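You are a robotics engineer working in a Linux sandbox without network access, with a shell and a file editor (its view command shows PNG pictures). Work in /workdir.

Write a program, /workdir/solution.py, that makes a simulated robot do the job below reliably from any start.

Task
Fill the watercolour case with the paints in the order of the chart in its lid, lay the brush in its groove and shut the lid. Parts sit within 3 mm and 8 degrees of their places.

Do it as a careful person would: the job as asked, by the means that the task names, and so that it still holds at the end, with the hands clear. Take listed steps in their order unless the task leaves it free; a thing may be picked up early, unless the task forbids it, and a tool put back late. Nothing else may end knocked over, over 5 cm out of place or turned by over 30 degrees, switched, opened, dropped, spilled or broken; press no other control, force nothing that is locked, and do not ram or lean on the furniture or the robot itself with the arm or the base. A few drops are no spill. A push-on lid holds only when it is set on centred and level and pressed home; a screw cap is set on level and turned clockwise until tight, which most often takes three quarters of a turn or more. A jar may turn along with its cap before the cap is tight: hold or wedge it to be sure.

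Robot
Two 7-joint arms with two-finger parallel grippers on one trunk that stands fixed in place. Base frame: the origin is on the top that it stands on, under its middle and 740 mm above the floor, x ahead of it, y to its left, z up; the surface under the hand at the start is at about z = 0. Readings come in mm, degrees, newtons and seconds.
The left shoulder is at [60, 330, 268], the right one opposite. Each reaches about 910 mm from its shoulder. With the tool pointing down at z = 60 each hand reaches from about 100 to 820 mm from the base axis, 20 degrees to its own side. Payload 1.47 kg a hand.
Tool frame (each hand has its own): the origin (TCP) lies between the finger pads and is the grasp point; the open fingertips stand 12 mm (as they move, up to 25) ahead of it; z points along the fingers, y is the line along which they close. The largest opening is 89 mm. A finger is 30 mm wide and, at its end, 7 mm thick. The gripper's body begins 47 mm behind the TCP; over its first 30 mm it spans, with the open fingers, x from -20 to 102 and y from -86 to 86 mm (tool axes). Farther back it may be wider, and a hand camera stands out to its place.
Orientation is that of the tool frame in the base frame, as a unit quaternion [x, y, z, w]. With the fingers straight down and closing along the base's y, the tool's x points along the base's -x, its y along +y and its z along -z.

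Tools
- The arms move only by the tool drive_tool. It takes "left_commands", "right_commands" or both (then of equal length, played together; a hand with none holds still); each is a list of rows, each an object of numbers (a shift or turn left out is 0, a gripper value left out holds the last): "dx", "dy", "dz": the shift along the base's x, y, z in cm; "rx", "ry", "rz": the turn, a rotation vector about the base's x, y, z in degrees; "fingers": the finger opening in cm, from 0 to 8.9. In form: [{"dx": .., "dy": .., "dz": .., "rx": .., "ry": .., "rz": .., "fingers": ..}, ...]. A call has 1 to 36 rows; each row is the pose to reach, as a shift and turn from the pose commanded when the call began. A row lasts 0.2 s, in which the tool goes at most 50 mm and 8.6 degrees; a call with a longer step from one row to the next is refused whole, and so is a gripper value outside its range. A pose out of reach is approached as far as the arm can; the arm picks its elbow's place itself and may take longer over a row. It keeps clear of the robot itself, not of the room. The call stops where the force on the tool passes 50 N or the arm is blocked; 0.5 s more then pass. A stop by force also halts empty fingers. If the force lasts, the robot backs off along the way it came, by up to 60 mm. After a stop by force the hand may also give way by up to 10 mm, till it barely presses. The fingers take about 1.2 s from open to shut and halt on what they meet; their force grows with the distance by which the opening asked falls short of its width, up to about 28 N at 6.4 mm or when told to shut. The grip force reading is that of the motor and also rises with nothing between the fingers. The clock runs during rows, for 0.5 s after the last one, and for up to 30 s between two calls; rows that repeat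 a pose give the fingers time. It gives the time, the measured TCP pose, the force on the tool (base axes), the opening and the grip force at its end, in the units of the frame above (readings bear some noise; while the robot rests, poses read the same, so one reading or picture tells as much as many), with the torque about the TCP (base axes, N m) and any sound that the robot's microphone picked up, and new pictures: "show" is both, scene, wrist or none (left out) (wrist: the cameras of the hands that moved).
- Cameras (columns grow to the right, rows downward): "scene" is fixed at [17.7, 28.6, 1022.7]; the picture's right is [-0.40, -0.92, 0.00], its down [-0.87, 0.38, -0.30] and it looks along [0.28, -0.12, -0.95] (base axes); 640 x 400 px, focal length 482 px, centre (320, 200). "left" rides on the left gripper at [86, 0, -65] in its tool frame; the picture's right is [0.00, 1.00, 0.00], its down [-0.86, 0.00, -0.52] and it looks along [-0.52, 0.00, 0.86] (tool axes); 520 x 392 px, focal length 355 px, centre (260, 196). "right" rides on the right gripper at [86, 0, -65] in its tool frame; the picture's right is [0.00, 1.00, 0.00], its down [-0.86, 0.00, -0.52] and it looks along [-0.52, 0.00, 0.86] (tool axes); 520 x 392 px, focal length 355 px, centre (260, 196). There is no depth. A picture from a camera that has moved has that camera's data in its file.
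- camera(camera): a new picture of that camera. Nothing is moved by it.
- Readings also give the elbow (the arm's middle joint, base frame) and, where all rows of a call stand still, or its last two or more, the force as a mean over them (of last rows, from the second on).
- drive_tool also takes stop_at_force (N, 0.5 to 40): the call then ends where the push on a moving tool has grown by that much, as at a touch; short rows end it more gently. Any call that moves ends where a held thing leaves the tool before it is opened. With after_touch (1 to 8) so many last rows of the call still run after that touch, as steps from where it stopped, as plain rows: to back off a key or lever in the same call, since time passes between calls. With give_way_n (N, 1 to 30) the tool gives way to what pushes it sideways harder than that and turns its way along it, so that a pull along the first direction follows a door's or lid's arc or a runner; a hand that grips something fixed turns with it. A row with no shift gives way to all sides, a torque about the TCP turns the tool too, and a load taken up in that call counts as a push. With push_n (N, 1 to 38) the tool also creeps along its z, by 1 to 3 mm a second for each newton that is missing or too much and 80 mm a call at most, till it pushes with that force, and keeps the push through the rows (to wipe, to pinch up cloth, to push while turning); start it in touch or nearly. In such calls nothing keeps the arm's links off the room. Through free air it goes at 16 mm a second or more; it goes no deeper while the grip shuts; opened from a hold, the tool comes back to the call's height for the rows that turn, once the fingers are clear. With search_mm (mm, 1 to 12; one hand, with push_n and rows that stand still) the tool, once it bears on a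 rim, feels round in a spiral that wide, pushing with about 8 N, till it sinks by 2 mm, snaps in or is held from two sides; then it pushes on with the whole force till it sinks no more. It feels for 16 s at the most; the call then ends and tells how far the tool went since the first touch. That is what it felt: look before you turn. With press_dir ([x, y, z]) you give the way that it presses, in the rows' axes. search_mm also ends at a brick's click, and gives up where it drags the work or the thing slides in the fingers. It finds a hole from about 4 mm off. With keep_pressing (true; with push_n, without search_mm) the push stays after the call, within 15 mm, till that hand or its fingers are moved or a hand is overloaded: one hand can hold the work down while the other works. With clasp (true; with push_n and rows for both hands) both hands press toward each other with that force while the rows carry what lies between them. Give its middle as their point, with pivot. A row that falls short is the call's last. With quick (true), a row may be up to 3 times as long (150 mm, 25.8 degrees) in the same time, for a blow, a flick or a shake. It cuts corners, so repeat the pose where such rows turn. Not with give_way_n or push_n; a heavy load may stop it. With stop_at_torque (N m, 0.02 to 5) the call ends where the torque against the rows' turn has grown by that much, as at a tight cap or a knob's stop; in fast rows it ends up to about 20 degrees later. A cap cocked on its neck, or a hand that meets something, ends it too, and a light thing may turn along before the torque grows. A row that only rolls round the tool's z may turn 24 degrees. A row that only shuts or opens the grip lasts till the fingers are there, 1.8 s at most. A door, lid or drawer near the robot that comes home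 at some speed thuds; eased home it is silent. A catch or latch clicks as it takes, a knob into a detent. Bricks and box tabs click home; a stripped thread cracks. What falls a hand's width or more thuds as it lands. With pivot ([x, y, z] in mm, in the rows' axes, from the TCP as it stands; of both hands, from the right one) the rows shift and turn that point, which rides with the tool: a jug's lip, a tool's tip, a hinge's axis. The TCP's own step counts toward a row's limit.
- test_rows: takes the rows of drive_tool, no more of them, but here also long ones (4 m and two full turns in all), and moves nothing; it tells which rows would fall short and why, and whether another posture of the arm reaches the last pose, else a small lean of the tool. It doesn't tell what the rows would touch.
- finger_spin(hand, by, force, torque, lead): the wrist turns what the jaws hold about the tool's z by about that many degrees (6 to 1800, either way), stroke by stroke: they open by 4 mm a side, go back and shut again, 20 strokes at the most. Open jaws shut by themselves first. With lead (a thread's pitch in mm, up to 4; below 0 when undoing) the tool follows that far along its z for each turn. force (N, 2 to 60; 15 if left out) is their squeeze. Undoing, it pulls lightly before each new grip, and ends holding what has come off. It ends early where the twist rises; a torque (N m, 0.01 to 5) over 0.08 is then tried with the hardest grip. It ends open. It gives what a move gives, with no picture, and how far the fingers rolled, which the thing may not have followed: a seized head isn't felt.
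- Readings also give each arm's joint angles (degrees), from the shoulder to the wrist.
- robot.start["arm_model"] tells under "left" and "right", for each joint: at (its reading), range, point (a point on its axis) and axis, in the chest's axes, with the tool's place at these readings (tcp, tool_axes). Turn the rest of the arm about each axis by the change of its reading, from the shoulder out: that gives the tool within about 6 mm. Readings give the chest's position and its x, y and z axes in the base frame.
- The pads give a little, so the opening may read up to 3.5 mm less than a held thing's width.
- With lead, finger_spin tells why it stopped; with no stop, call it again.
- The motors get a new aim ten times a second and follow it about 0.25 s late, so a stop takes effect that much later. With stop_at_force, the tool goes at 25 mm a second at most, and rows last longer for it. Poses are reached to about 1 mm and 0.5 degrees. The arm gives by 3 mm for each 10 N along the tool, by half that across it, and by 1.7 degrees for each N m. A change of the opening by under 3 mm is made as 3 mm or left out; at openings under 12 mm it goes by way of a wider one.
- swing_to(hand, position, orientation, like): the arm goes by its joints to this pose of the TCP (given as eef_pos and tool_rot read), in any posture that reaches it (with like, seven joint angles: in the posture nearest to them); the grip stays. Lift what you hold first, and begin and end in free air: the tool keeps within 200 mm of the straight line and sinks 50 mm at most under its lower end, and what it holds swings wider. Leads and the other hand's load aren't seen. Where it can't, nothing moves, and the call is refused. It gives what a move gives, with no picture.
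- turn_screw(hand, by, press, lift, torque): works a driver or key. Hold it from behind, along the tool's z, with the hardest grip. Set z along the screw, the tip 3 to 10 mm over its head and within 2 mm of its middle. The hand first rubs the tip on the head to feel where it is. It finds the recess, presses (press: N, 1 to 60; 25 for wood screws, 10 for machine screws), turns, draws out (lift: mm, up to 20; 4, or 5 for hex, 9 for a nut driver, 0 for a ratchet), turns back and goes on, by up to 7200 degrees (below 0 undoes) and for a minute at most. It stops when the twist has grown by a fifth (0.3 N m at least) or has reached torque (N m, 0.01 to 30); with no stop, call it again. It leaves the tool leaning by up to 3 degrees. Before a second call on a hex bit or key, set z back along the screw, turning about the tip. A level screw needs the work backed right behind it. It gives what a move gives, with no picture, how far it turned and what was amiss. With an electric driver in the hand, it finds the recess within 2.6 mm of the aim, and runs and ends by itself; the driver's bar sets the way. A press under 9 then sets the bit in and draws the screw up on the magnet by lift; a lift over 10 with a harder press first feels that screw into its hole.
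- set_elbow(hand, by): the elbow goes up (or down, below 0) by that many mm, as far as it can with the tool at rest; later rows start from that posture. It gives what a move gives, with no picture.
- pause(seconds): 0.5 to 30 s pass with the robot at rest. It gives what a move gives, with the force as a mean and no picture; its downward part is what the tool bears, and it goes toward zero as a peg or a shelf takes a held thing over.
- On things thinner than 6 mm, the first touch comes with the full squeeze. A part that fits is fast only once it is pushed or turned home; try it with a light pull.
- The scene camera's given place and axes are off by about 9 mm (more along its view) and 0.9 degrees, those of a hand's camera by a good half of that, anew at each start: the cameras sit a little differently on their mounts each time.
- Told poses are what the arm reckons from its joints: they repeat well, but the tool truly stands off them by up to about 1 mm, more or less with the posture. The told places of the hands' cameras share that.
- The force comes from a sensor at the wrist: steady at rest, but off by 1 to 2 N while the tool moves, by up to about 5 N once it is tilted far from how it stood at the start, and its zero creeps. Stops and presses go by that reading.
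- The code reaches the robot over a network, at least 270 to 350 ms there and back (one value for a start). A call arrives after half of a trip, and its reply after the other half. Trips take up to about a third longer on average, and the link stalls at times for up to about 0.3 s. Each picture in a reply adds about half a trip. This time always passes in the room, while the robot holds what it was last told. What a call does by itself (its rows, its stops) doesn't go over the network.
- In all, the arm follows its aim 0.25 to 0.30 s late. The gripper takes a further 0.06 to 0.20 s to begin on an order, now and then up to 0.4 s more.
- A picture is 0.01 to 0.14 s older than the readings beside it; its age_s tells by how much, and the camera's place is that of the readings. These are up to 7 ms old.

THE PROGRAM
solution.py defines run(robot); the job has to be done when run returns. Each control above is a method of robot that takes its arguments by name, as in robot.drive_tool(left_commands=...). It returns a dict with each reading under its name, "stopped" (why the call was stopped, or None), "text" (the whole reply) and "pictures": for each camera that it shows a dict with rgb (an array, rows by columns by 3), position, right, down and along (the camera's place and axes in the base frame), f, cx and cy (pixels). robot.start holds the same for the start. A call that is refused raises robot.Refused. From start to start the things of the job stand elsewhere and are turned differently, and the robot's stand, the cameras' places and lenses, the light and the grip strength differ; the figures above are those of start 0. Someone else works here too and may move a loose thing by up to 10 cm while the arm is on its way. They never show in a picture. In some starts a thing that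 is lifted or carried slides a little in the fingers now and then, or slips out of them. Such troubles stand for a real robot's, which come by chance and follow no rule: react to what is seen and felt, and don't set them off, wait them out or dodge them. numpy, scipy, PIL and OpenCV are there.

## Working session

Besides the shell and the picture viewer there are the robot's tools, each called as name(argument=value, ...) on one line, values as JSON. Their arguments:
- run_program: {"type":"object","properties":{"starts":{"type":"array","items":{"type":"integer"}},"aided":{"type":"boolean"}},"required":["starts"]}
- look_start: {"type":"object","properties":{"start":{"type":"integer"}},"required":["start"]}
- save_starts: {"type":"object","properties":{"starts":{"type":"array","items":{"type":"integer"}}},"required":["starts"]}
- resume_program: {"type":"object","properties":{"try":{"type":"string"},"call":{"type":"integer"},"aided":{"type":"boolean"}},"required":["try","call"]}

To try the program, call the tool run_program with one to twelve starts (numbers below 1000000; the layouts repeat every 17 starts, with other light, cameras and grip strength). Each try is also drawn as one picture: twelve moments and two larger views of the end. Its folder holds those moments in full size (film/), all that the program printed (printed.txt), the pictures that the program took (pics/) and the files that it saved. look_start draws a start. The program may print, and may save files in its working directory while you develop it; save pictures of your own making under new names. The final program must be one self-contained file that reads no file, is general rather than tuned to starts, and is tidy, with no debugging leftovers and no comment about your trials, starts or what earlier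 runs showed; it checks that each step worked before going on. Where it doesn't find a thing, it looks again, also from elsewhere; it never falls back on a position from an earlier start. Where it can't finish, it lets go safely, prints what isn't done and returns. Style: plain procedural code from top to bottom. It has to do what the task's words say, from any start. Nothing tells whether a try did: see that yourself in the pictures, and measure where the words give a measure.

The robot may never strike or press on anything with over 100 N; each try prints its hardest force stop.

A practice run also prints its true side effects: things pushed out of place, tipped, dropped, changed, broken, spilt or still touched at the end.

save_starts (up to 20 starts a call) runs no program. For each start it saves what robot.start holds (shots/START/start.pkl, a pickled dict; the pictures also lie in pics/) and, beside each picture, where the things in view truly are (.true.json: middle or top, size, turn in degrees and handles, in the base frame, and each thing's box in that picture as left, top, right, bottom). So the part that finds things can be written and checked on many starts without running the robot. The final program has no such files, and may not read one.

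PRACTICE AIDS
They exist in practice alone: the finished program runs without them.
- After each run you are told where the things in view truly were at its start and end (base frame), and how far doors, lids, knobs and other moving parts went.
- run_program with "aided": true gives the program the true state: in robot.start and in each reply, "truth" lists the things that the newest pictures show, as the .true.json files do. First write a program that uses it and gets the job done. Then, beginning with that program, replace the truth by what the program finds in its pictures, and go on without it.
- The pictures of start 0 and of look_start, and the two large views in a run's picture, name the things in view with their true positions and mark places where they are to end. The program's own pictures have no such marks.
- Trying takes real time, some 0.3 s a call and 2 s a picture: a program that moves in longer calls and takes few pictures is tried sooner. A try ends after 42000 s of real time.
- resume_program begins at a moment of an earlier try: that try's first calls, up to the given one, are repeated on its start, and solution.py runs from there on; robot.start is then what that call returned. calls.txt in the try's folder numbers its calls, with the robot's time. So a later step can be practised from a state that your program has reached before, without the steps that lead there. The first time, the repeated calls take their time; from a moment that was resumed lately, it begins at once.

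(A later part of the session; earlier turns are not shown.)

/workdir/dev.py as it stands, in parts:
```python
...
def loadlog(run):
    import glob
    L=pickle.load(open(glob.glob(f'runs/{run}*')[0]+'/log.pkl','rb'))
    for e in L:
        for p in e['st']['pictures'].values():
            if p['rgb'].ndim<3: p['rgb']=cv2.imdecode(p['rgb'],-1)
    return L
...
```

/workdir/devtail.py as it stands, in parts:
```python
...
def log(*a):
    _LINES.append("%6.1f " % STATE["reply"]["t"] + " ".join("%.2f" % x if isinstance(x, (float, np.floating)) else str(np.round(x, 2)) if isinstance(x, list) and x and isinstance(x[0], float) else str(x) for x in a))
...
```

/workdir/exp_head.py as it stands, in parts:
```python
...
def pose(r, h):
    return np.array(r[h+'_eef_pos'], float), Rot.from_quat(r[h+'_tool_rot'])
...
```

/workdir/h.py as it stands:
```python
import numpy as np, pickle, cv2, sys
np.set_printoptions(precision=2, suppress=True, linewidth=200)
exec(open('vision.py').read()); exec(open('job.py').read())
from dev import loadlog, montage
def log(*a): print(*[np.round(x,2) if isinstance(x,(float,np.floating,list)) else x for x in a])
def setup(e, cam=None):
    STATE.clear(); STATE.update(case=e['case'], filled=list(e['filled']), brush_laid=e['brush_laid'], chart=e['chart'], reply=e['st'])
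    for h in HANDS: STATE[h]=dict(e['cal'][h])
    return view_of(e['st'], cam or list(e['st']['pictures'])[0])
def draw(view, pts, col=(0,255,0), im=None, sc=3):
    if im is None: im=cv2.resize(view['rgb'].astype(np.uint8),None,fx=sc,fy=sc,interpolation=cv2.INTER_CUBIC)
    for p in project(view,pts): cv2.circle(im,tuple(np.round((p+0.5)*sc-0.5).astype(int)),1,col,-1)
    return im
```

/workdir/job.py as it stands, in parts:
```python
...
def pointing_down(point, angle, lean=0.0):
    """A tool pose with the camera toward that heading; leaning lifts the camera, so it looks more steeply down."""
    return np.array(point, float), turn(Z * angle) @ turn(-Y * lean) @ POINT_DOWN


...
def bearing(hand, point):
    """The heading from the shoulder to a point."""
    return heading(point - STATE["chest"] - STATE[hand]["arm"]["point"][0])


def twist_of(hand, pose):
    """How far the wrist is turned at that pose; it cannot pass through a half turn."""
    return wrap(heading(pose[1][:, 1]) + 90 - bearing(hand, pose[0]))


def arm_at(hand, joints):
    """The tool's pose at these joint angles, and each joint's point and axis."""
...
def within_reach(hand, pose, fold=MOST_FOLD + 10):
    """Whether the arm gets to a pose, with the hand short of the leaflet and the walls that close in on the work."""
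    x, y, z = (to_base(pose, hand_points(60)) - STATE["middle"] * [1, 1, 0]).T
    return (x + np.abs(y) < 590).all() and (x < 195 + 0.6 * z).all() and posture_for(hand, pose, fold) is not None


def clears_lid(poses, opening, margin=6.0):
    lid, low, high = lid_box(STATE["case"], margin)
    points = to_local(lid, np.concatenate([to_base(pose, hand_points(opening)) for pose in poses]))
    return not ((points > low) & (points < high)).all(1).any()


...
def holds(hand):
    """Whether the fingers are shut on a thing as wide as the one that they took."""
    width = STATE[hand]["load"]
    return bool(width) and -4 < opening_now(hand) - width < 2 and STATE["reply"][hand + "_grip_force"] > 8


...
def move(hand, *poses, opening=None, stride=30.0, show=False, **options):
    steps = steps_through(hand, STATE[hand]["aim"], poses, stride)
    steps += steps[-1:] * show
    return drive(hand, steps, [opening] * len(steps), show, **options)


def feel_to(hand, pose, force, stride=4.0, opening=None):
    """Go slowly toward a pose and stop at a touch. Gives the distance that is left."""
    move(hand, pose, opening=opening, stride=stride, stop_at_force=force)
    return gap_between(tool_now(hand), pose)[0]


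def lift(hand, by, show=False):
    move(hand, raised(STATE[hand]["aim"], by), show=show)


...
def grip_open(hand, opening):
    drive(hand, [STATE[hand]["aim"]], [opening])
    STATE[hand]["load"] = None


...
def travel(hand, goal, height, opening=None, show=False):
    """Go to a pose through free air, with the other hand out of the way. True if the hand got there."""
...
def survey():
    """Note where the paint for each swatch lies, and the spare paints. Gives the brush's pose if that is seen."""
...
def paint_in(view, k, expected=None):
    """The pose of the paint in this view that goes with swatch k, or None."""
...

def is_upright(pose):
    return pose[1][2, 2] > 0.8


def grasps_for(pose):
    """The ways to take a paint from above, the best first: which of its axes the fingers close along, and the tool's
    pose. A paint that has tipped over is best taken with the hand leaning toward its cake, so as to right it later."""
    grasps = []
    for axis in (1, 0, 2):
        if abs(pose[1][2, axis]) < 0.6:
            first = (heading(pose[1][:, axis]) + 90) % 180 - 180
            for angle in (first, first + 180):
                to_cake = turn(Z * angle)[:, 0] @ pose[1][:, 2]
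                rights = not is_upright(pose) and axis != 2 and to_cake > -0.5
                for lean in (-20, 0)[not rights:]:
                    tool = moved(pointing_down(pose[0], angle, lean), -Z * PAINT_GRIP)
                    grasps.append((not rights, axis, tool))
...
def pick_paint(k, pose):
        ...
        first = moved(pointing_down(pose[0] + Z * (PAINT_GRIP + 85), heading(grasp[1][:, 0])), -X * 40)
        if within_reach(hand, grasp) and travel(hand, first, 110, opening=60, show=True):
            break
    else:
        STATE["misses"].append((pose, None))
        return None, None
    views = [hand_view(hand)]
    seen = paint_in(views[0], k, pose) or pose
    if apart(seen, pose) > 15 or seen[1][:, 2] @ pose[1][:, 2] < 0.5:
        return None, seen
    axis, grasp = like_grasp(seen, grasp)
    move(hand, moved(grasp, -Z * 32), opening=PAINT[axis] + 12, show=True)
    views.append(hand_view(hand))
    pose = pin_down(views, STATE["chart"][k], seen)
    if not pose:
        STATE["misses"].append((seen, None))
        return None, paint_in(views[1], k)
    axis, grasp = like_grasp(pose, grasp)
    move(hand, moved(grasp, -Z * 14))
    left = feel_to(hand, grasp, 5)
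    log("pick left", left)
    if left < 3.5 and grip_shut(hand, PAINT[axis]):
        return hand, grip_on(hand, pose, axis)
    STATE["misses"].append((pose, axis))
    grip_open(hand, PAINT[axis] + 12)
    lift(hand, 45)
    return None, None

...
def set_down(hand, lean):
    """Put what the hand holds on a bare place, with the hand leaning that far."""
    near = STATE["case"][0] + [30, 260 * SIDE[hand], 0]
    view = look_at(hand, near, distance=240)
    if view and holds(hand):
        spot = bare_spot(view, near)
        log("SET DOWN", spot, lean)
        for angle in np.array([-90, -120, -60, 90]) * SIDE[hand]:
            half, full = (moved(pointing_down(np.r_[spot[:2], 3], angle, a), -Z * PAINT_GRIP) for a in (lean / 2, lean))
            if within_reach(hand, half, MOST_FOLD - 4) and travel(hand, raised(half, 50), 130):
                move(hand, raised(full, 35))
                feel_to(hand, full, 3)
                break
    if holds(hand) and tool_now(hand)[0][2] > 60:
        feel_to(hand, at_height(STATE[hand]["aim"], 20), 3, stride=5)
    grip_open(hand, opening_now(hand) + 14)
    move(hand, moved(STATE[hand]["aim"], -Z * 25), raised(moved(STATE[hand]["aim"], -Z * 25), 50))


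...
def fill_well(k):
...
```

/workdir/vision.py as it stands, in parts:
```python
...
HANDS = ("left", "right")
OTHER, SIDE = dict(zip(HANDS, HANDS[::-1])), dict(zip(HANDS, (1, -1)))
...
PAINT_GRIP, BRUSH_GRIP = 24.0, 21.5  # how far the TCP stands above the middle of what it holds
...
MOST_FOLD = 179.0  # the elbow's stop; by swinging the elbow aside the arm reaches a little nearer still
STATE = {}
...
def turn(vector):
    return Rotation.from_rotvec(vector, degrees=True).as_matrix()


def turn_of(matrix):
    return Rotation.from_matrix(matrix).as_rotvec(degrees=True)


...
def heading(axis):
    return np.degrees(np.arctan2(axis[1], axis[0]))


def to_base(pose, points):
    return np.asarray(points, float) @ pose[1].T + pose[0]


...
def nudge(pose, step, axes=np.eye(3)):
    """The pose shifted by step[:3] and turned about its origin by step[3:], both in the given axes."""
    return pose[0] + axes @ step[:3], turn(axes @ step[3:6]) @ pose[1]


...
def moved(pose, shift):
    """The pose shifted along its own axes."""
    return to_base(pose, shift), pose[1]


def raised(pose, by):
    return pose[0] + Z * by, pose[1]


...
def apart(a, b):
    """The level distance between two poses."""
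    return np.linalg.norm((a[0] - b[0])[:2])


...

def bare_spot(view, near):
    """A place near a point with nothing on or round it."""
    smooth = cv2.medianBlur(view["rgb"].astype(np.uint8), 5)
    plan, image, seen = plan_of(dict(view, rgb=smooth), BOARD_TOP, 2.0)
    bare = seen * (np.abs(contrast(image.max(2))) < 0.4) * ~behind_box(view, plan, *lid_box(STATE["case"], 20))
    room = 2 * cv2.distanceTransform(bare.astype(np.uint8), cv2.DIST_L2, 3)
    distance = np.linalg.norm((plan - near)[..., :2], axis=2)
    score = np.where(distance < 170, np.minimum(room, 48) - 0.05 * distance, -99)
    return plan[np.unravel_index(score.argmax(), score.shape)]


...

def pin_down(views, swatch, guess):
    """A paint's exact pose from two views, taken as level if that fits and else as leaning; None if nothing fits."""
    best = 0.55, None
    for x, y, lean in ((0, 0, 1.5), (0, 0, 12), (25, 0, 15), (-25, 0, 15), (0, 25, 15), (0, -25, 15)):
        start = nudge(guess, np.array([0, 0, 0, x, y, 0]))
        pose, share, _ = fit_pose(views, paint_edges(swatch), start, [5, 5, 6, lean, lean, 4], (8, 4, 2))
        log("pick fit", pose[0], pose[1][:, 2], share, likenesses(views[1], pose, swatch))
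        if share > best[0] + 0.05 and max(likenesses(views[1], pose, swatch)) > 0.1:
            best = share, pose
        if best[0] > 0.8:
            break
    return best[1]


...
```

View /workdir/runs/026_start12/film.png

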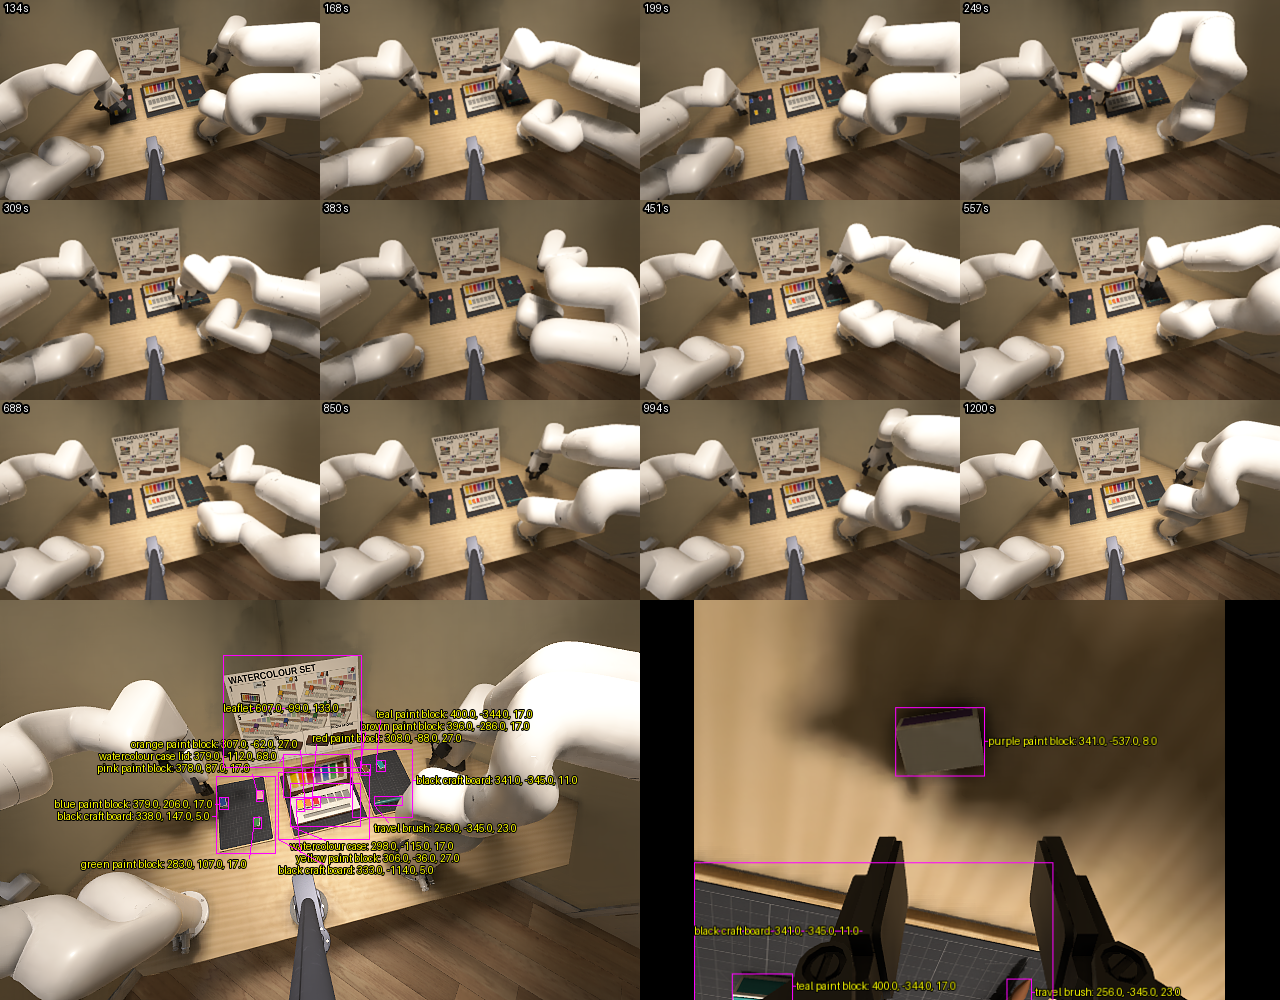

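```bash
cd /workdir && python3 - <<'E'
v=open('vision.py').read(); j=open('job.py').read()
def rep(s,a,b):
    assert s.count(a)==1,(s.count(a),a)
    return s.replace(a,b)
v=rep(v,'''def pin_down(views, swatch, guess):
    """A paint's exact pose from two views, taken as level if that fits and else as leaning; None if nothing fits."""
    best = 0.55, None
    for x, y, lean in ((0, 0, 1.5), (0, 0, 12), (25, 0, 15), (-25, 0, 15), (0, 25, 15), (0, -25, 15)):
        start = nudge(guess, np.array([0, 0, 0, x, y, 0]))
        pose''','''def is_upright(pose):
    return pose[1][2, 2] > 0.8


def turned_over(pose):
    """The pose with cake and bottom changed over; the labels look the same."""
    return pose[0], pose[1] @ turn(X * 180)


def pin_down(views, swatch, guess):
    """A paint's exact pose from two views, taken as level if that fits and else as leaning; None if nothing fits."""
    starts = [(guess, 1.5), (guess, 12)] + [(turned_over(guess), 12)] * (not is_upright(guess))
    starts += [(nudge(guess, np.r_[0, 0, 0, 25 * axis]), 15) for axis in (X, -X, Y, -Y)]
    best = 0.55, None
    for start, lean in starts:
        pose''')
j=rep(j,'''def is_upright(pose):
    return pose[1][2, 2] > 0.8


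''','')
j=rep(j,'''    if apart(seen, pose) > 15 or seen[1][:, 2] @ pose[1][:, 2] < 0.5:
        return None, seen
''','''    if seen[1][:, 2] @ pose[1][:, 2] < -0.5 and abs(seen[1][2, 0]) > 0.8:
        seen = turned_over(seen)
    if apart(seen, pose) > 15 or seen[1][:, 2] @ pose[1][:, 2] < 0.5:
        return None, seen
''')
j=rep(j,'''        return None, paint_in(views[1], k)
''','''        return None, paint_in(views[1], k)
    if pose[1][:, 2] @ seen[1][:, 2] < 0:
        return None, pose
''')
j=rep(j,'''    """Put what the hand holds on a bare place, with the hand leaning that far."""''','''    """Put what the hand holds on a bare place, with the hand leaning that far, and away from the walls."""''')
j=rep(j,'''        for angle in np.array([-90, -120, -60, 90]) * SIDE[hand]:
            half, full = (moved(pointing_down(np.r_[spot[:2], 3], angle, a), -Z * PAINT_GRIP) for a in (lean / 2, lean))
            if within_reach(hand, half, MOST_FOLD - 4) and travel(hand, raised(half, 50), 130):
                move(hand, raised(full, 35))
                feel_to(hand, full, 3)
''','''        for angle in np.array([70, 45, 95, 20]) * SIDE[hand] if lean > 15 else (-90, 90, -135, 135):
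            half, full = (moved(pointing_down(np.r_[spot[:2], 3], angle, a), -Z * PAINT_GRIP) for a in (lean / 2, lean))
            if within_reach(hand, half, MOST_FOLD - 4) and clears_lid([full], 44) and travel(hand, raised(half, 50), 130):
                move(hand, raised(full, 35), stop_at_force=10)
                feel_to(hand, full, 3)
''')
open('vision.py','w').write(v); open('job.py','w').write(j)
E
cat > t29.py <<'E'
exec(open('h.py').read())
L=loadlog('025_start12'); v=setup(L[197])
STATE['chest']=np.array(L[197]['st']['chest position']); STATE['middle']=STATE['case'][0]
def ik(hand,pose,q3=0):
    arm = STATE[hand]["arm"]
    signs = arm["axis"][:, 2]
    joints = np.array([bearing(hand, pose[0]) * signs[0], 0, q3, 115, 0, 65, twist_of(hand, pose) * signs[6]])
    for _ in range(45):
        tool, links = arm_at(hand, joints)
        error = np.r_[(pose[0] - tool[0]) / 5, turn_of(pose[1] @ tool[1].T)]
        if np.abs(error).max() < 0.05:
            return joints
        moves = np.array([np.r_[np.radians(np.cross(axis, tool[0] - point)) / 5, axis] for point, axis in links])
        step = np.linalg.lstsq(np.delete(moves, 2, 0).T, error, rcond=1e-3)[0]
        joints = joints + np.insert(step / max(1, np.abs(step).max() / 25), 2, 0)
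for cy in (-110,100):
 STATE['middle']=np.array([300,cy,25.]); STATE['case']=(STATE['middle'],turn(Z*-90))
 for hand in HANDS:
  for dx,dy in ((30,260),(-60,200),(100,200),(30,370),(-80,300)):
    spot=(300+dx,cy+dy*SIDE[hand]); row=''
    for angle in np.array([70, 45, 95, 20,120]) * SIDE[hand]:
        half, full = (moved(pointing_down(np.r_[spot[:2], 3], angle, a), -Z * PAINT_GRIP) for a in (25,50))
        q=ik(hand,raised(full,10))
        row+=' | %d%d %s'%(within_reach(hand, half, MOST_FOLD - 4),clears_lid([full], 44), None if q is None else '%4d %4d'%(q[3],q[6]))
    print('%5s %4d %4d'%(hand,*spot),row)
E
python3 t29.py
```

```text
 left  330  150  | 11  132  159 | 11  146  158 | 00  119  163 | 11  160  161 | 00  110  170
 left  240   90  | 11  127  163 | 11  140  160 | 01  118  169 | 11  153  160 | 00  113  177
 left  400   90  | 10  113  152 | 10  130  151 | 10   96  158 | 10  144  154 | 00   83  167
 left  330  260  | 11  150  161 | 11  164  163 | 11  138  163 | 11  176  166 | 01  127  167
 left  220  190  | 11  148  167 | 11  159  166 | 01  140  170 | 01  172  166 | 01  134  175
right  330 -370  | 11  164  163 | 11  176  166 | 10  150  162 | 01  223   43 | 10  138  163
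right  240 -310  | 01  168  168 | 01  180  167 | 11  157  168 | 01 None | 00  148  170
right  400 -310  | 10  147  157 | 10  160  161 | 10  132  157 | 10  169  168 | 10  118  161
right  330 -480  | 11  168  164 | 11  178   29 | 11  156  160 | 01  178  -18 | 11  142  159
right  220 -410  | 01  185  166 | 01 None | 01  172  168 | 01  229   -4 | 01  161  168
 left  330  360  | 11  163  163 | 11  175  165 | 10  149  162 | 11  221   53 | 10  137  164
 left  240  300  | 01  166  168 | 01  178  167 | 11  156  168 | 01  205  135 | 00  147  171
 left  400  300  | 10  146  157 | 10  159  160 | 10  131  157 | 10  168  167 | 10  117  161
 left  330  470  | 11  168  164 | 11  176  171 | 11  156  160 | 01  178  -15 | 11  142  160
 left  220  400  | 01  184  166 | 01 None | 01  171  168 | 01  230   -2 | 01  160  168
right  330 -160  | 11  134  159 | 11  148  159 | 00  121  163 | 11  161  161 | 00  112  170
right  240 -100  | 11  129  164 | 11  142  161 | 01  120  169 | 11  155  161 | 00  115  177
right  400 -100  | 10  115  153 | 10  132  151 | 10   98  158 | 10  146  154 | 00   85  167
right  330 -270  | 11  152  162 | 11  165  163 | 11  139  163 | 11  177  166 | 01  128  167
right  220 -200  | 11  150  167 | 01  161  166 | 01  141  170 | 01  173  166 | 01  136  175
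```

```bash
cd /workdir && python3 - <<'E'
v=open('vision.py').read(); j=open('job.py').read()
def rep(s,a,b):
    assert s.count(a)==1,(s.count(a),a)
    return s.replace(a,b)
v=rep(v,'''def bare_spot(view, near):
    """A place near a point with nothing on or round it."""''','''def bare_spots(view, near):
    """Places near a point with nothing on or round them, the best first."""''')
v=rep(v,'''    return plan[np.unravel_index(score.argmax(), score.shape)]
''','''    return plan[::7, ::7].reshape(-1, 3)[np.argsort(-score[::7, ::7], axis=None)[:20]]
''')
a=j.index('        spot = bare_spot(view, near)'); b=j.index('                move(hand, raised(full, 35)')
j=j[:a]+'''        angles = np.array([70, 45, 95]) * SIDE[hand] if lean > 15 else (-90, 90)
        for spot, angle in [(spot * [1, 1, 0] + Z * 3, angle) for spot in bare_spots(view, near) for angle in angles]:
            half, full = (moved(pointing_down(spot, angle, part * lean), -Z * PAINT_GRIP) for part in (0.5, 1))
            if within_reach(hand, half, MOST_FOLD - 6) and clears_lid([full], 44, 15):
                log("SET DOWN", spot, angle, lean)
                if not travel(hand, raised(half, 50), 130):
                    continue
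'''+j[b:]
open('vision.py','w').write(v); open('job.py','w').write(j)
E
sed -n '/^def set_down/,/^def off_seat/p' job.py
cat > snip.txt <<'E'
brush = survey()
real = place_paint
case = STATE["case"]
def spoil(hand, k, grip):
    globals()["place_paint"] = real
    side = SIDE[hand]
    plan = {0: ((330, 170, 50), 0, 50), 1: ((330, -250, 50), 0, 50), 2: (to_base(case, (8, 0, 32)), 0, 30), 3: ((300, -320, 40), 50, 0),
            4: (to_base(case, (-40, 11, 36)), 10, 0), 5: ((300, 22, 45), 25, 0), 6: (to_base(case, (60, -15, 50)), -20, 20)}[k]
    tool = pointing_down(plan[0], 70 * side if plan[1] > 30 else -90, plan[1])
    tool = moved((tool[0], tool[1] @ turn(X * plan[2])), -Z * PAINT_GRIP)
    log("SPOIL", k, hand, travel(hand, raised(pointing_down(tool[0], heading(tool[1][:, 0])), 40), 130), move(hand, tool))
    grip_open(hand, 60)
    lift(hand, 60, show=True)
    return False
for k in range(7):
    globals()["place_paint"] = spoil
    try:
        fill_well(k)
    except RuntimeError as e:
        log("FAILED", k, e)
        for hand in HANDS:
            if holds(hand): set_down(hand, 0)
        break
E
python3 mkresume.py 021_start12 13 snip.txt
```

```text
def set_down(hand, lean):
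    """Put what the hand holds on a bare place, with the hand leaning that far, and away from the walls."""
    near = STATE["case"][0] + [30, 260 * SIDE[hand], 0]
    view = look_at(hand, near, distance=240)
    if view and holds(hand):
        angles = np.array([70, 45, 95]) * SIDE[hand] if lean > 15 else (-90, 90)
        for spot, angle in [(spot * [1, 1, 0] + Z * 3, angle) for spot in bare_spots(view, near) for angle in angles]:
            half, full = (moved(pointing_down(spot, angle, part * lean), -Z * PAINT_GRIP) for part in (0.5, 1))
            if within_reach(hand, half, MOST_FOLD - 6) and clears_lid([full], 44, 15):
                log("SET DOWN", spot, angle, lean)
                if not travel(hand, raised(half, 50), 130):
                    continue
                move(hand, raised(full, 35), stop_at_force=10)
                feel_to(hand, full, 3)
                break
    if holds(hand) and tool_now(hand)[0][2] > 60:
        feel_to(hand, at_height(STATE[hand]["aim"], 20), 3, stride=5)
    grip_open(hand, opening_now(hand) + 14)
    move(hand, moved(STATE[hand]["aim"], -Z * 25), raised(moved(STATE[hand]["aim"], -Z * 25), 50))


def off_seat(view, case, k):
resume at call 63
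```

resume_program(try="021_start12", call=63, aided=true)

```text
start 12: the program ran to its end; ended at 1252 s after 526 calls; force stops 0; side effects: vane was changed; pressed on vane with the arm or base; picture: runs/027_start12/film.png
truly, at the start (base frame, mm): watercolour case middle [298.0, -115.0, 17.0], turned -88.0 degrees; yellow paint block middle [289.0, 182.0, 17.0], turned -84.0 degrees; orange paint block middle [326.0, -314.0, 17.0], turned -102.0 degrees; red paint block middle [383.0, 147.0, 17.0], turned -76.0 degrees; purple paint block middle [391.0, -405.0, 17.0], turned -93.0 degrees; blue paint block middle [379.0, 206.0, 17.0], turned -85.0 degrees; green paint block middle [283.0, 107.0, 17.0], turned -102.0 degrees; brown paint block middle [396.0, -285.0, 17.0], turned -76.0 degrees; travel brush middle [255.0, -344.0, 23.0], turned -91.0 degrees; leaflet middle [607.0, -99.0, 133.0], turned -90.0 degrees; watercolour case lid middle [379.0, -112.0, 68.0], turned to 112.0 degrees (shut 0.0, open 112.0); pink paint block middle [378.0, 87.0, 17.0], turned -93.0 degrees; black craft board middle [333.0, -114.0, 5.0], turned -88.0 degrees; teal paint block middle [400.0, -343.0, 17.0], turned -83.0 degrees; black craft board middle [341.0, -344.0, 11.0], turned -90.0 degrees; black craft board middle [338.0, 147.0, 5.0], turned -90.0 degrees
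truly, at the end (base frame, mm): watercolour case middle [298.0, -115.0, 17.0], turned -88.0 degrees; yellow paint block middle [385.0, 296.0, 8.0], turned -20.0 degrees; orange paint block middle [326.0, -314.0, 17.0], turned -102.0 degrees; red paint block middle [383.0, 147.0, 17.0], turned -76.0 degrees; purple paint block middle [391.0, -405.0, 17.0], turned -93.0 degrees; blue paint block middle [379.0, 206.0, 17.0], turned -85.0 degrees; green paint block middle [283.0, 107.0, 17.0], turned -102.0 degrees; brown paint block middle [396.0, -285.0, 17.0], turned -76.0 degrees; travel brush middle [255.0, -344.0, 23.0], turned -91.0 degrees; black craft board middle [338.0, 147.0, 5.0], turned -90.0 degrees; teal paint block middle [400.0, -343.0, 17.0], turned -83.0 degrees; pink paint block middle [378.0, 87.0, 17.0], turned -93.0 degrees; black craft board middle [341.0, -344.0, 11.0], turned -90.0 degrees; watercolour case lid middle [379.0, -112.0, 68.0], turned to 112.0 degrees (shut 0.0, open 112.0); black craft board middle [333.0, -114.0, 5.0], turned -88.0 degrees; leaflet middle [607.0, -99.0, 133.0], turned -90.0 degrees
truly, parts that move: watercolour case lid turns from 0 (shut) to 112 (open) degrees: 112 at the start, 112 to 112 on the way, 112 at the end
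```

```bash
cd /workdir && grep -E "SPOIL|FAILED|pick fit|pick left|SET DOWN|INSERT|HUNT|sits|\[\('|STOPPED|leant|seen" runs/027_start12/log.txt | cut -c1-260 | head -150
```

```text
 136.5    pic 0 call 1 ['left'] [('case', [298.0, -115.0, 17.0], -88.0, 0), ('yellow', [289.0, 182.0, 17.0], -84.0, 0), ('orange', [326.0, -314.0, 17.0], -102.0, 0), ('red', [383.0, 147.0, 17.0], -76.0, 0), ('purple', [391.0, -405.0, 17.0], -93.0, 0), ('blue',
 198.7 seen 0 [288.4  181.95  16.73] [-0.01 -0.    1.  ] [1.01 0.84 0.25] [1.  3.5 5.1 7.7 8.4 6.7 4.4 6.1 7.9] 41.99
 200.6 pick fit [288.81 181.87  16.93] [-0.01  0.03  1.  ] 0.96 [np.float32(0.48986435), np.float32(0.67543435)]
 203.5 pick left 0.31
 210.8 SPOIL 0 left True True
 212.4    pic 6 call 37 ['left'] [('yellow', [316.0, 170.0, 25.0], -90.0, 90)]
 213.9 HUNT paint 1 [346.3  170.01  96.4 ]
 213.9    ! call 38 drive_tool ['left hand out of reach, approached as far as the arm can: row 3 (row 3: joint 4 at its end (1 is at the shoulder); short by 4.0 mm and 6.0 degrees)', 'the left forearm leant on something, up to 204 N', 'hardest press of base, t
 216.2    ! call 39 drive_tool ['the left forearm leant on something, up to 28 N', 'hardest press of base, trunk or arm so far: 202 N', 'stops so far: 1', 'left q [ 73 -45 -26 180 -94  52  31]']
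 217.6    ! call 40 drive_tool ['the left forearm leant on something, up to 59 N', 'hardest press of base, trunk or arm so far: 202 N', 'stops so far: 2', 'stopped in row 5 (left hand): the arm was blocked (forearm on something outside); the commanded pose is 
 221.9    ! call 42 drive_tool ['the left forearm leant on something, up to 60 N', 'hardest press of base, trunk or arm so far: 202 N', 'stops so far: 3', 'stopped in row 4 (left hand): the arm was blocked (forearm on something outside); the commanded pose is 
 223.3    ! call 43 drive_tool ['the left forearm leant on something, up to 28 N', 'hardest press of base, trunk or arm so far: 202 N', 'stops so far: 3', 'left q [ 78 -48 -32 180 -96  57  31]']
 224.4    ! call 44 drive_tool ['the left forearm leant on something, up to 52 N', 'hardest press of base, trunk or arm so far: 202 N', 'stops so far: 4', 'stopped in row 4 (left hand): the arm was blocked (forearm on something outside); the commanded pose is 
 230.7 seen 0 [316.55 171.46  24.72] [-0.01  1.    0.01] [0.99 0.74 0.08] [0.5 3.  5.4 8.4 9.  7.6 4.3 7.1 8.8] 33.50
 241.1 pick fit [324.84 170.16  29.92] [ 1.   -0.04  0.02] 0.74 [np.float32(0.1414446)]
 241.1 pick fit [324.47 170.44  29.57] [ 1.   -0.06  0.03] 0.70 [np.float32(0.13775113)]
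 241.1 pick fit [316.55 171.46  24.72] [-1.    0.06 -0.01] 0.00 [0.]
 241.1 pick fit [316.05 171.64  23.04] [ 0.99 -0.07  0.12] 0.21 [np.float32(0.108774565)]
 241.1 pick fit [317.6  171.55  24.64] [ 0.99 -0.07  0.12] 0.34 [np.float32(0.10830407)]
 241.1 pick fit [324.94 169.42  23.58] [ 0.95 -0.01 -0.3 ] 0.53 [np.float32(0.10376476)]
 241.1 pick fit [320.75 171.22  26.28] [ 0.98 -0.06  0.2 ] 0.56 [np.float32(0.116609864)]
 244.1 pick left 0.77
 258.0    pic 12 call 61 ['left'] [('yellow', [319.0, 144.0, 138.0], 95.0, 122)]
 260.1 SET DOWN [384. 294.   3.] 70 50.00
 283.5 HUNT paint 1 [382.54 290.83  74.88]
 298.4    pic 13 call 81 ['left'] [('yellow', [385.0, 296.0, 8.0], -20.0, 180)]
 302.6 seen 0 [380.45 292.94  17.15] [ 0.01 -0.   -1.  ] [0.88 0.65 0.14] [1.1 2.6 4.5 7.4 8.  6.6 3.4 6.2 7.8] 9.17
 302.6 HUNT paint 1 [380.45 292.94  17.15]
 307.0 seen 0 [380.76 293.27  16.53] [-0.01  0.01 -1.  ] [0.88 0.62 0.15] [1.2 2.3 4.2 7.3 7.9 6.6 3.2 6.  7.7] 11.47
 307.0 HUNT paint 1 [380.76 293.27  16.53]
 351.9 seen 0 [ 330.26 -319.72    9.04] [ 0.03 -0.    1.  ] [0.95 0.47 0.15] [2.8 0.7 2.8 7.3 8.  7.1 3.1 5.8 8. ] 80.04
 362.9 seen 0 [ 327.72 -314.3    14.12] [-0.    0.02  1.  ] [1.01 0.57 0.26] [2.4 1.3 2.9 6.8 7.6 6.6 3.2 5.  7.5] 51.58
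 362.9 seen 0 [ 252.47 -384.59   19.29] [-0.96 -0.22 -0.15] [1.95 1.42 0.33] [ 2.8  4.7  7.7 11.9 12.8 11.1  9.5  8.1 12.1] 12.72
 362.9 seen 0 [ 253.7  -290.94   24.31] [ 0.01  1.   -0.01] [1.34 0.96 0.55] [2.4 3.1 4.9 8.  9.2 8.  5.3 4.5 8.5] 6.35
 371.5 pick fit [ 256.46 -385.82   14.98] [-0.99  0.02 -0.15] 0.49 [np.float32(0.56599164)]
 371.5 pick fit [ 256.46 -384.78   14.85] [-0.99  0.   -0.13] 0.49 [np.float32(0.57399046)]
 371.5 pick fit [ 256.46 -384.78   14.85] [ 0.99 -0.    0.13] 0.49 [np.float32(0.57399046)]
 371.5 pick fit [ 255.83 -386.14   12.15] [-1.    0.03 -0.03] 0.70 [0.]
 371.5 pick fit [ 256.66 -384.78   16.41] [-0.97 -0.16 -0.19] 0.39 [np.float32(0.5441872)]
 371.5 pick fit [ 251.29 -384.7    17.68] [-0.92 -0.11  0.38] 0.39 [np.float32(0.41739723)]
 371.5 pick fit [ 250.37 -387.31   17.09] [-0.99 -0.03 -0.14] 0.45 [np.float32(-0.32583115)]
 371.5 HUNT paint 1 [ 252.47 -384.59   19.29]
 389.8 seen 0 [ 397.82 -284.25   14.28] [-0.  0.  1.] [0.48 0.33 0.22] [3.5 2.8 2.7 4.4 5.6 4.1 0.7 4.2 5.6] 32.17
 392.1 seen 0 [ 331.25 -310.88   11.29] [-0.06  0.01  1.  ] [1.03 0.58 0.26] [2.4 1.3 3.  6.9 7.7 6.7 3.3 5.1 7.6] 64.97
 392.1 seen 0 [ 398.57 -284.21   15.3 ] [-0.01 -0.01  1.  ] [0.54 0.36 0.24] [3.2 2.5 2.5 4.5 5.6 4.2 1.  3.9 5.6] 23.85
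 392.1 seen 0 [ 268.38 -383.66   15.79] [ 0.11  0.11 -0.99] [1.13 0.86 0.24] [1.  3.2 5.1 8.3 8.9 7.5 4.9 6.3 8.5] 10.97
 405.7 pick fit [ 266.85 -384.79   14.36] [ 0.11 -0.12 -0.99] 0.44 [np.float32(-0.07712179)]
 405.7 pick fit [ 268.68 -384.72   15.57] [ 0.31  0.   -0.95] 0.63 [np.float32(-0.121084735)]
 405.7 pick fit [ 265.   -384.06   16.36] [0.29 0.08 0.95] 0.54 [np.float32(-0.26716217), np.float32(-0.039037153)]
 405.7 pick fit [ 266.4 -384.2   17.7] [-0.27  0.19 -0.94] 0.85 [np.float32(-0.029269516)]
 405.7 pick fit [ 268.61 -383.44   16.44] [ 0.15 -0.63 -0.76] 0.24 [np.float32(-0.032426037)]
 405.7 pick fit [ 268.32 -383.79   15.41] [-0.31 -0.24 -0.92] 0.33 [np.float32(-0.016842306)]
 405.7 pick fit [ 269.9  -384.53   19.13] [ 0.36 -0.03 -0.93] 0.48 [np.float32(-0.07318215)]
 405.7 seen 0 [ 326.3  -314.13   15.98] [-0.01 -0.01  1.  ] [0.96 0.56 0.28] [2.4 1.3 2.7 6.4 7.2 6.2 3.  4.7 7.1] 24.34
 405.7 HUNT paint 1 [ 268.38 -383.66   15.79]
 419.7 seen 0 [ 398.02 -284.5    14.2 ] [-0.01  0.    1.  ] [0.48 0.33 0.22] [3.5 2.8 2.7 4.4 5.5 4.1 0.7 4.1 5.6] 33.87
 421.9 seen 0 [ 332.   -309.94    9.89] [-0.06  0.01  1.  ] [0.98 0.55 0.24] [2.4 1.2 2.9 6.8 7.5 6.6 3.  5.1 7.5] 65.29
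 421.9 seen 0 [ 398.47 -283.76   14.68] [-0.  0.  1.] [0.51 0.34 0.22] [3.3 2.6 2.6 4.6 5.6 4.2 0.8 4.1 5.7] 25.78
 421.9 seen 0 [ 267.04 -383.98   15.34] [ 0.  0. -1.] [1.11 0.86 0.26] [1.  3.2 5.  8.1 8.8 7.2 4.7 6.1 8.3] 10.22
 435.3 pick fit [ 264.74 -384.9    14.76] [-0. -0. -1.] 0.56 [np.float32(-0.07230869)]
 435.3 pick fit [ 265.99 -384.94   17.06] [-0.28  0.02 -0.96] 0.87 [np.float32(-0.027661905)]
 435.3 pick fit [ 264.86 -384.02   16.54] [0.33 0.07 0.94] 0.56 [np.float32(-0.26223573), np.float32(-0.040218882)]
 435.3 pick fit [ 266.37 -383.06   16.07] [ 0.04  0.35 -0.94] 0.22 [np.float32(-0.111913145)]
 435.3 pick fit [ 266.81 -385.33   15.35] [ 0.01 -0.62 -0.79] 0.19 [np.float32(-0.025628902)]
 435.3 pick fit [ 269.49 -385.71   13.61] [-0.65 -0.08 -0.76] 0.63 [0.]
 435.3 pick fit [ 262.83 -384.16   22.41] [-0.21  0.11 -0.97] 0.81 [np.float32(-0.00059464946)]
 435.3 seen 0 [ 327.04 -314.57   16.48] [-0.01 -0.01  1.  ] [0.97 0.56 0.28] [2.4 1.3 2.8 6.5 7.3 6.3 3.  4.8 7.2] 23.17
 435.3 HUNT paint 1 [ 267.04 -383.98   15.34]
 449.4 seen 0 [ 397.47 -284.3    14.16] [-0.01  0.01  1.  ] [0.49 0.32 0.22] [3.5 2.8 2.6 4.4 5.5 4.1 0.7 4.2 5.6] 33.74
 451.6 seen 0 [ 332.08 -310.12   10.01] [-0.06  0.01  1.  ] [1.01 0.57 0.26] [2.4 1.2 2.9 6.8 7.6 6.6 3.2 5.1 7.5] 67.39
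 451.6 seen 0 [ 398.19 -284.07   14.88] [0. 0. 1.] [0.52 0.35 0.23] [3.3 2.6 2.5 4.5 5.6 4.2 0.9 3.9 5.6] 25.43
 458.7 seen 0 [ 327.03 -310.26   12.83] [-0.07 -0.    1.  ] [0.93 0.53 0.26] [2.4 1.2 2.7 6.4 7.2 6.2 2.8 4.8 7.1] 71.39
 469.1 seen 0 [ 399.94 -287.04   10.71] [-0.01  0.    1.  ] [0.45 0.3  0.2 ] [3.8 3.  2.8 4.4 5.5 4.  0.7 4.5 5.6] 30.16
 469.1 seen 0 [ 261.34 -396.4    24.03] [ 0.01  1.   -0.01] [1.36 1.01 0.26] [ 1.5  3.6  5.8  9.5 10.2  8.7  6.2  6.9  9.7] 7.70
 484.7 seen 0 [ 329.71 -310.26    9.64] [-0.05 -0.02  1.  ] [0.92 0.53 0.26] [2.4 1.2 2.6 6.4 7.1 6.1 2.8 4.7 7.1] 77.64
 484.7 seen 0 [ 398.06 -283.36   13.97] [0. 0. 1.] [0.48 0.33 0.21] [3.5 2.9 2.7 4.4 5.6 4.1 0.7 4.2 5.6] 33.41
 487.5 pick fit [ 261.35 -396.18   24.9 ] [-0.81 -0.59 -0.01] 0.21 [np.float32(-0.15412241)]
 487.5 pick fit [ 260.54 -398.25   23.83] [-0.84 -0.53  0.13] 0.30 [np.float32(-0.14948443)]
 487.5 pick fit [ 261.34 -396.4    24.03] [0.81 0.58 0.01] 0.00 [0.]
 487.5 pick fit [ 259.49 -397.54   24.44] [-0.85 -0.52 -0.09] 0.38 [np.float32(-0.17804044)]
 487.5 pick fit [ 261.62 -395.72   23.53] [-0.86 -0.47  0.2 ] 0.25 [np.float32(-0.1639086)]
 487.5 pick fit [ 262.43 -396.12   21.62] [-0.75 -0.58  0.32] 0.31 [np.float32(-0.13239008)]
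 487.5 pick fit [ 260.91 -394.02   22.41] [-0.69 -0.59 -0.42] 0.33 [np.float32(0.062465742)]
 487.5 seen 0 [ 389.43 -290.27   19.13] [ 0.01 -0.01  1.  ] [0.88 0.63 0.45] [2.3 2.1 2.5 5.  5.9 4.9 2.8 3.  5.7] 19.84
 487.5 HUNT paint 1 [ 261.34 -396.4    24.03]
 491.4 seen 0 [ 397.6  -284.37   14.  ] [-0.    0.01  1.  ] [0.49 0.32 0.22] [3.5 2.8 2.7 4.5 5.6 4.2 0.7 4.2 5.6] 32.41
 495.3 seen 0 [ 332.56 -309.77    9.8 ] [-0.06  0.01  1.  ] [0.98 0.56 0.25] [2.4 1.2 2.9 6.8 7.5 6.6 3.  5.1 7.4] 62.51
 495.3 seen 0 [ 398.23 -284.02   14.98] [-0.  0.  1.] [0.5  0.34 0.22] [3.3 2.7 2.6 4.5 5.6 4.2 0.8 4.1 5.6] 25.67
 501.4 seen 0 [ 327.42 -309.42   12.17] [-0.07  0.    1.  ] [0.95 0.54 0.26] [2.4 1.2 2.8 6.6 7.3 6.3 2.9 4.9 7.2] 72.34
 514.1 seen 0 [ 326.82 -314.18   15.12] [-0.    0.01  1.  ] [0.89 0.47 0.19] [2.7 0.9 2.6 6.8 7.5 6.5 2.7 5.3 7.5] 62.77
 559.4 seen 0 [ 326.23 -312.1    16.02] [-0.   -0.01  1.  ] [1.06 0.62 0.32] [2.4 1.5 3.  6.7 7.6 6.6 3.5 4.7 7.4] 59.00
 559.4 seen 0 [ 395.78 -285.53   18.32] [-0.02  0.01  1.  ] [0.69 0.47 0.32] [2.6 2.1 2.3 4.7 5.6 4.4 1.8 3.4 5.6] 23.87
 577.6 seen 0 [ 330.71 -320.56    7.96] [ 0.02 -0.    1.  ] [0.9  0.45 0.14] [2.7 0.7 2.8 7.2 7.9 6.9 2.9 5.8 7.9] 79.91
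 617.1 seen 0 [ 329.98 -309.29    9.22] [-0.06 -0.01  1.  ] [0.96 0.54 0.25] [2.4 1.2 2.8 6.6 7.4 6.4 2.9 5.  7.3] 76.21
 621.2 seen 0 [ 329.92 -309.34   10.06] [-0.05 -0.02  1.  ] [0.93 0.53 0.25] [2.4 1.2 2.7 6.5 7.2 6.2 2.8 4.8 7.2] 74.47
 621.2 seen 0 [ 401.53 -280.17   11.23] [0.03 0.01 1.  ] [0.54 0.36 0.24] [3.2 2.5 2.5 4.6 5.6 4.2 1.  3.9 5.6] 38.07
 644.1 seen 0 [ 397.35 -286.28   12.77] [0.01 0.01 1.  ] [0.4  0.26 0.13] [4.3 3.2 3.1 4.9 6.2 4.4 0.4 5.9 6.3] 51.04
 647.4 seen 0 [ 329.48 -317.45   13.63] [0.02 0.03 1.  ] [0.95 0.53 0.22] [2.4 1.1 2.9 6.8 7.5 6.6 2.9 5.2 7.5] 53.11
 679.8 seen 0 [355.59 289.86  18.72] [-0.98 -0.03 -0.19] [0.81 0.56 0.11] [1.5 2.1 4.1 7.3 8.  6.6 2.9 6.1 7.8] 7.76
 689.8 pick fit [353.39 290.27  17.37] [ 0.92 -0.34 -0.19] 0.10 [np.float32(-0.006701052), np.float32(-0.007293582)]
 689.8 pick fit [359.64 289.1   22.39] [ 0.94 -0.35  0.02] 0.11 [np.float32(-0.004792899), np.float32(-0.0013069808)]
 689.8 pick fit [355.59 289.86  18.72] [-0.91  0.36  0.19] 0.00 [np.float32(0.0033896118)]
 689.8 pick fit [356.26 292.58  18.6 ] [ 0.92 -0.23 -0.32] 0.10 [np.float32(0.0014747679)]
 689.8 pick fit [357.8  290.19  17.62] [ 0.91 -0.39  0.12] 0.06 [np.float32(0.012865692), np.float32(-0.0059427917)]
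 689.8 pick fit [357.97 289.59  22.25] [ 0.77 -0.32 -0.55] 0.06 [np.float32(-0.011083007)]
 689.8 pick fit [356.42 292.02  17.04] [ 0.84 -0.37  0.39] 0.07 [np.float32(-0.013944894), np.float32(-0.010899931)]
 689.8 seen 0 [387.49 295.03  13.85] [ 0.01  0.   -1.  ] [1.   0.7  0.09] [0.9 2.5 5.1 8.3 8.9 7.6 4.1 7.  8.7] 17.88
 689.8 HUNT paint 1 [387.49 295.03  13.85]
 737.9 seen 0 [ 330.27 -319.4     9.59] [ 0.02 -0.    1.  ] [0.89 0.44 0.14] [2.8 0.7 2.7 7.2 7.9 7.  2.9 5.8 8. ] 80.73
 748.8 seen 0 [ 327.54 -314.52   14.23] [-0.    0.02  1.  ] [0.86 0.49 0.23] [2.5 1.2 2.6 6.4 7.1 6.1 2.5 4.8 7.1] 50.76
 764.6 seen 0 [ 397.47 -281.02    9.5 ] [0.04 0.   1.  ] [0.55 0.4  0.31] [3.2 2.7 2.5 4.  5.  3.8 1.2 3.3 5. ] 38.71
 769.5 seen 0 [ 328.38 -308.99    8.77] [-0.05 -0.    1.  ] [0.96 0.56 0.29] [2.4 1.3 2.7 6.4 7.1 6.2 3.  4.6 7.1] 77.77
 786.4 seen 0 [322.17 -11.19  33.02] [ 0. -0. -1.] [1.09 0.75 0.48] [2.2 2.2 3.3 6.4 7.4 6.4 3.7 3.7 7. ] 4.85
 790.9 pick fit [322.17 -11.19  33.02] [-0.  0. -1.] 0.00 [0.]
 790.9 pick fit [322.17 -11.19  33.02] [-0.  0. -1.] 0.00 [0.]
 790.9 pick fit [325.99 -11.3   31.49] [-0.09 -0.02  1.  ] 0.33 [np.float32(-0.07007196)]
 790.9 pick fit [322.17 -11.19  33.02] [-0.    0.43 -0.9 ] 0.00 [0.]
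 790.9 pick fit [322.17 -11.19  33.02] [-0.   -0.42 -0.91] 0.00 [0.]
 790.9 pick fit [322.17 -11.19  33.02] [-0.43  0.   -0.9 ] 0.00 [0.]
 790.9 pick fit [322.17 -11.19  33.02] [ 0.42  0.   -0.91] 0.00 [0.]
 790.9 HUNT paint 1 [322.17 -11.19  33.02]
 813.0 seen 0 [ 325.25 -312.6    17.41] [0.01 0.03 1.  ] [0.96 0.44 0.19] [3.1 0.8 2.4 7.1 7.8 7.  3.1 5.5 7.8] 46.32
 842.9 seen 0 [ 329.32 -318.83   10.67] [0.03 0.   1.  ] [0.97 0.48 0.15] [2.8 0.6 2.9 7.5 8.1 7.2 3.2 5.9 8.1] 82.59
 929.2 seen 0 [ 327.66 -314.22   14.37] [-0.    0.02  1.  ] [0.86 0.49 0.23] [2.4 1.2 2.6 6.4 7.1 6.1 2.5 4.9 7.1] 49.88
 945.3 seen 0 [ 397.46 -280.95    9.3 ] [0.03 0.01 1.  ] [0.53 0.38 0.29] [3.3 2.8 2.6 3.9 5.  3.7 1.1 3.4 5. ] 39.22
 950.2 seen 0 [ 328.32 -309.43    8.94] [-0.05 -0.    1.  ] [0.98 0.58 0.3 ] [2.4 1.4 2.7 6.4 7.2 6.2 3.1 4.6 7.1] 79.54
 968.4 seen 0 [ 328.87 -317.38   13.93] [0.02 0.03 1.  ] [0.96 0.54 0.22] [2.4 1.1 2.9 6.9 7.6 6.6 3.  5.3 7.5] 50.93
1043.9 seen 0 [ 397.45 -286.2    12.93] [-0.   -0.01  1.  ] [0.41 0.27 0.15] [4.1 3.2 3.1 4.8 6.1 4.3 0.5 5.5 6.2] 47.98
1056.1 seen 0 [ 330.18 -309.12    9.99] [-0.06 -0.02  1.  ] [0.93 0.53 0.25] [2.4 1.2 2.7 6.5 7.2 6.3 2.8 4.9 7.2] 72.92
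1056.1 seen 0 [ 401.67 -280.31   11.71] [0.04 0.01 1.  ] [0.55 0.36 0.24] [3.1 2.5 2.5 4.5 5.6 4.2 1.  3.8 5.6] 38.49
1060.5 seen 0 [ 330.27 -309.08    9.05] [-0.06 -0.01  1.  ] [0.98 0.56 0.26] [2.4 1.3 2.9 6.7 7.4 6.5 3.1 4.9 7.3] 77.03
1060.5 seen 0 [ 400.88 -281.15   11.87] [0.03 0.02 1.  ] [0.55 0.37 0.25] [3.1 2.5 2.5 4.6 5.6 4.3 1.1 3.8 5.6] 35.75
1075.4 seen 0 [401.34 254.63  19.29] [-0.96  0.01 -0.29] [0.72 0.5  0.11] [1.8 2.2 3.8 6.8 7.6 6.1 2.4 5.8 7.4] 3.89
1082.5 pick fit [402.57 254.48  18.8 ] [-0.95  0.12 -0.29] 0.06 [np.float32(-0.017140478)]
1082.5 pick fit [402.77 254.42  18.29] [-0.94  0.09 -0.33] 0.07 [np.float32(-0.019827232)]
1082.5 pick fit [404.09 254.55  21.8 ] [ 0.93 -0.1   0.36] 0.05 [np.float32(-0.019462824), np.float32(-0.010573447)]
1082.5 pick fit [401.34 254.63  19.29] [-0.95  0.21 -0.23] 0.00 [np.float32(-0.016222894)]
1082.5 pick fit [402.48 257.11  17.4 ] [-0.91 -0.06 -0.42] 0.07 [np.float32(-0.01862213)]
1082.5 pick fit [401.34 254.63  19.29] [-0.99  0.09  0.14] 0.00 [np.float32(-0.030815825)]
1082.5 pick fit [400.5  254.67  20.24] [-0.85  0.1  -0.52] 0.13 [np.float32(-9.9256635e-05)]
1082.5 HUNT paint 1 [401.34 254.63  19.29]
1136.6 seen 0 [ 330.62 -320.37    8.08] [ 0.02 -0.01  1.  ] [0.84 0.41 0.12] [2.9 0.8 2.7 7.1 7.9 6.8 2.7 5.8 7.9] 80.22
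1147.3 seen 0 [ 327.46 -314.25   14.22] [-0.    0.02  1.  ] [1.   0.57 0.26] [2.4 1.3 2.9 6.8 7.5 6.6 3.1 5.  7.4] 51.92
1163.1 seen 0 [ 397.58 -280.6     9.37] [0.03 0.   1.  ] [0.5  0.36 0.28] [3.4 2.9 2.7 3.9 5.  3.7 1.  3.5 5.1] 39.36
1168.0 seen 0 [ 328.45 -309.18    8.97] [-0.05 -0.    1.  ] [0.91 0.53 0.28] [2.4 1.3 2.6 6.2 7.  6.  2.8 4.5 6.9] 80.19
1206.7 seen 0 [ 328.99 -317.25   13.87] [0.02 0.03 1.  ] [0.91 0.51 0.21] [2.4 1.1 2.8 6.8 7.5 6.5 2.8 5.2 7.5] 52.00
1212.5 seen 0 [ 397.73 -286.35   12.93] [-0.01 -0.01  1.  ] [0.42 0.27 0.14] [4.  3.1 3.  4.9 6.2 4.4 0.4 5.6 6.3] 47.48
1226.2 seen 0 [ 329.9  -309.38   10.42] [-0.06 -0.02  1.  ] [0.95 0.54 0.26] [2.4 1.2 2.7 6.5 7.3 6.3 2.9 4.9 7.2] 73.96
1226.2 seen 0 [ 401.68 -280.13   11.51] [0.03 0.01 1.  ] [0.56 0.38 0.25] [3.  2.4 2.4 4.6 5.6 4.3 1.1 3.8 5.6] 34.01
1232.0 seen 0 [ 330.21 -309.4     9.02] [-0.06 -0.01  1.  ] [0.96 0.55 0.25] [2.4 1.2 2.8 6.6 7.4 6.4 2.9 4.9 7.3] 73.59
```

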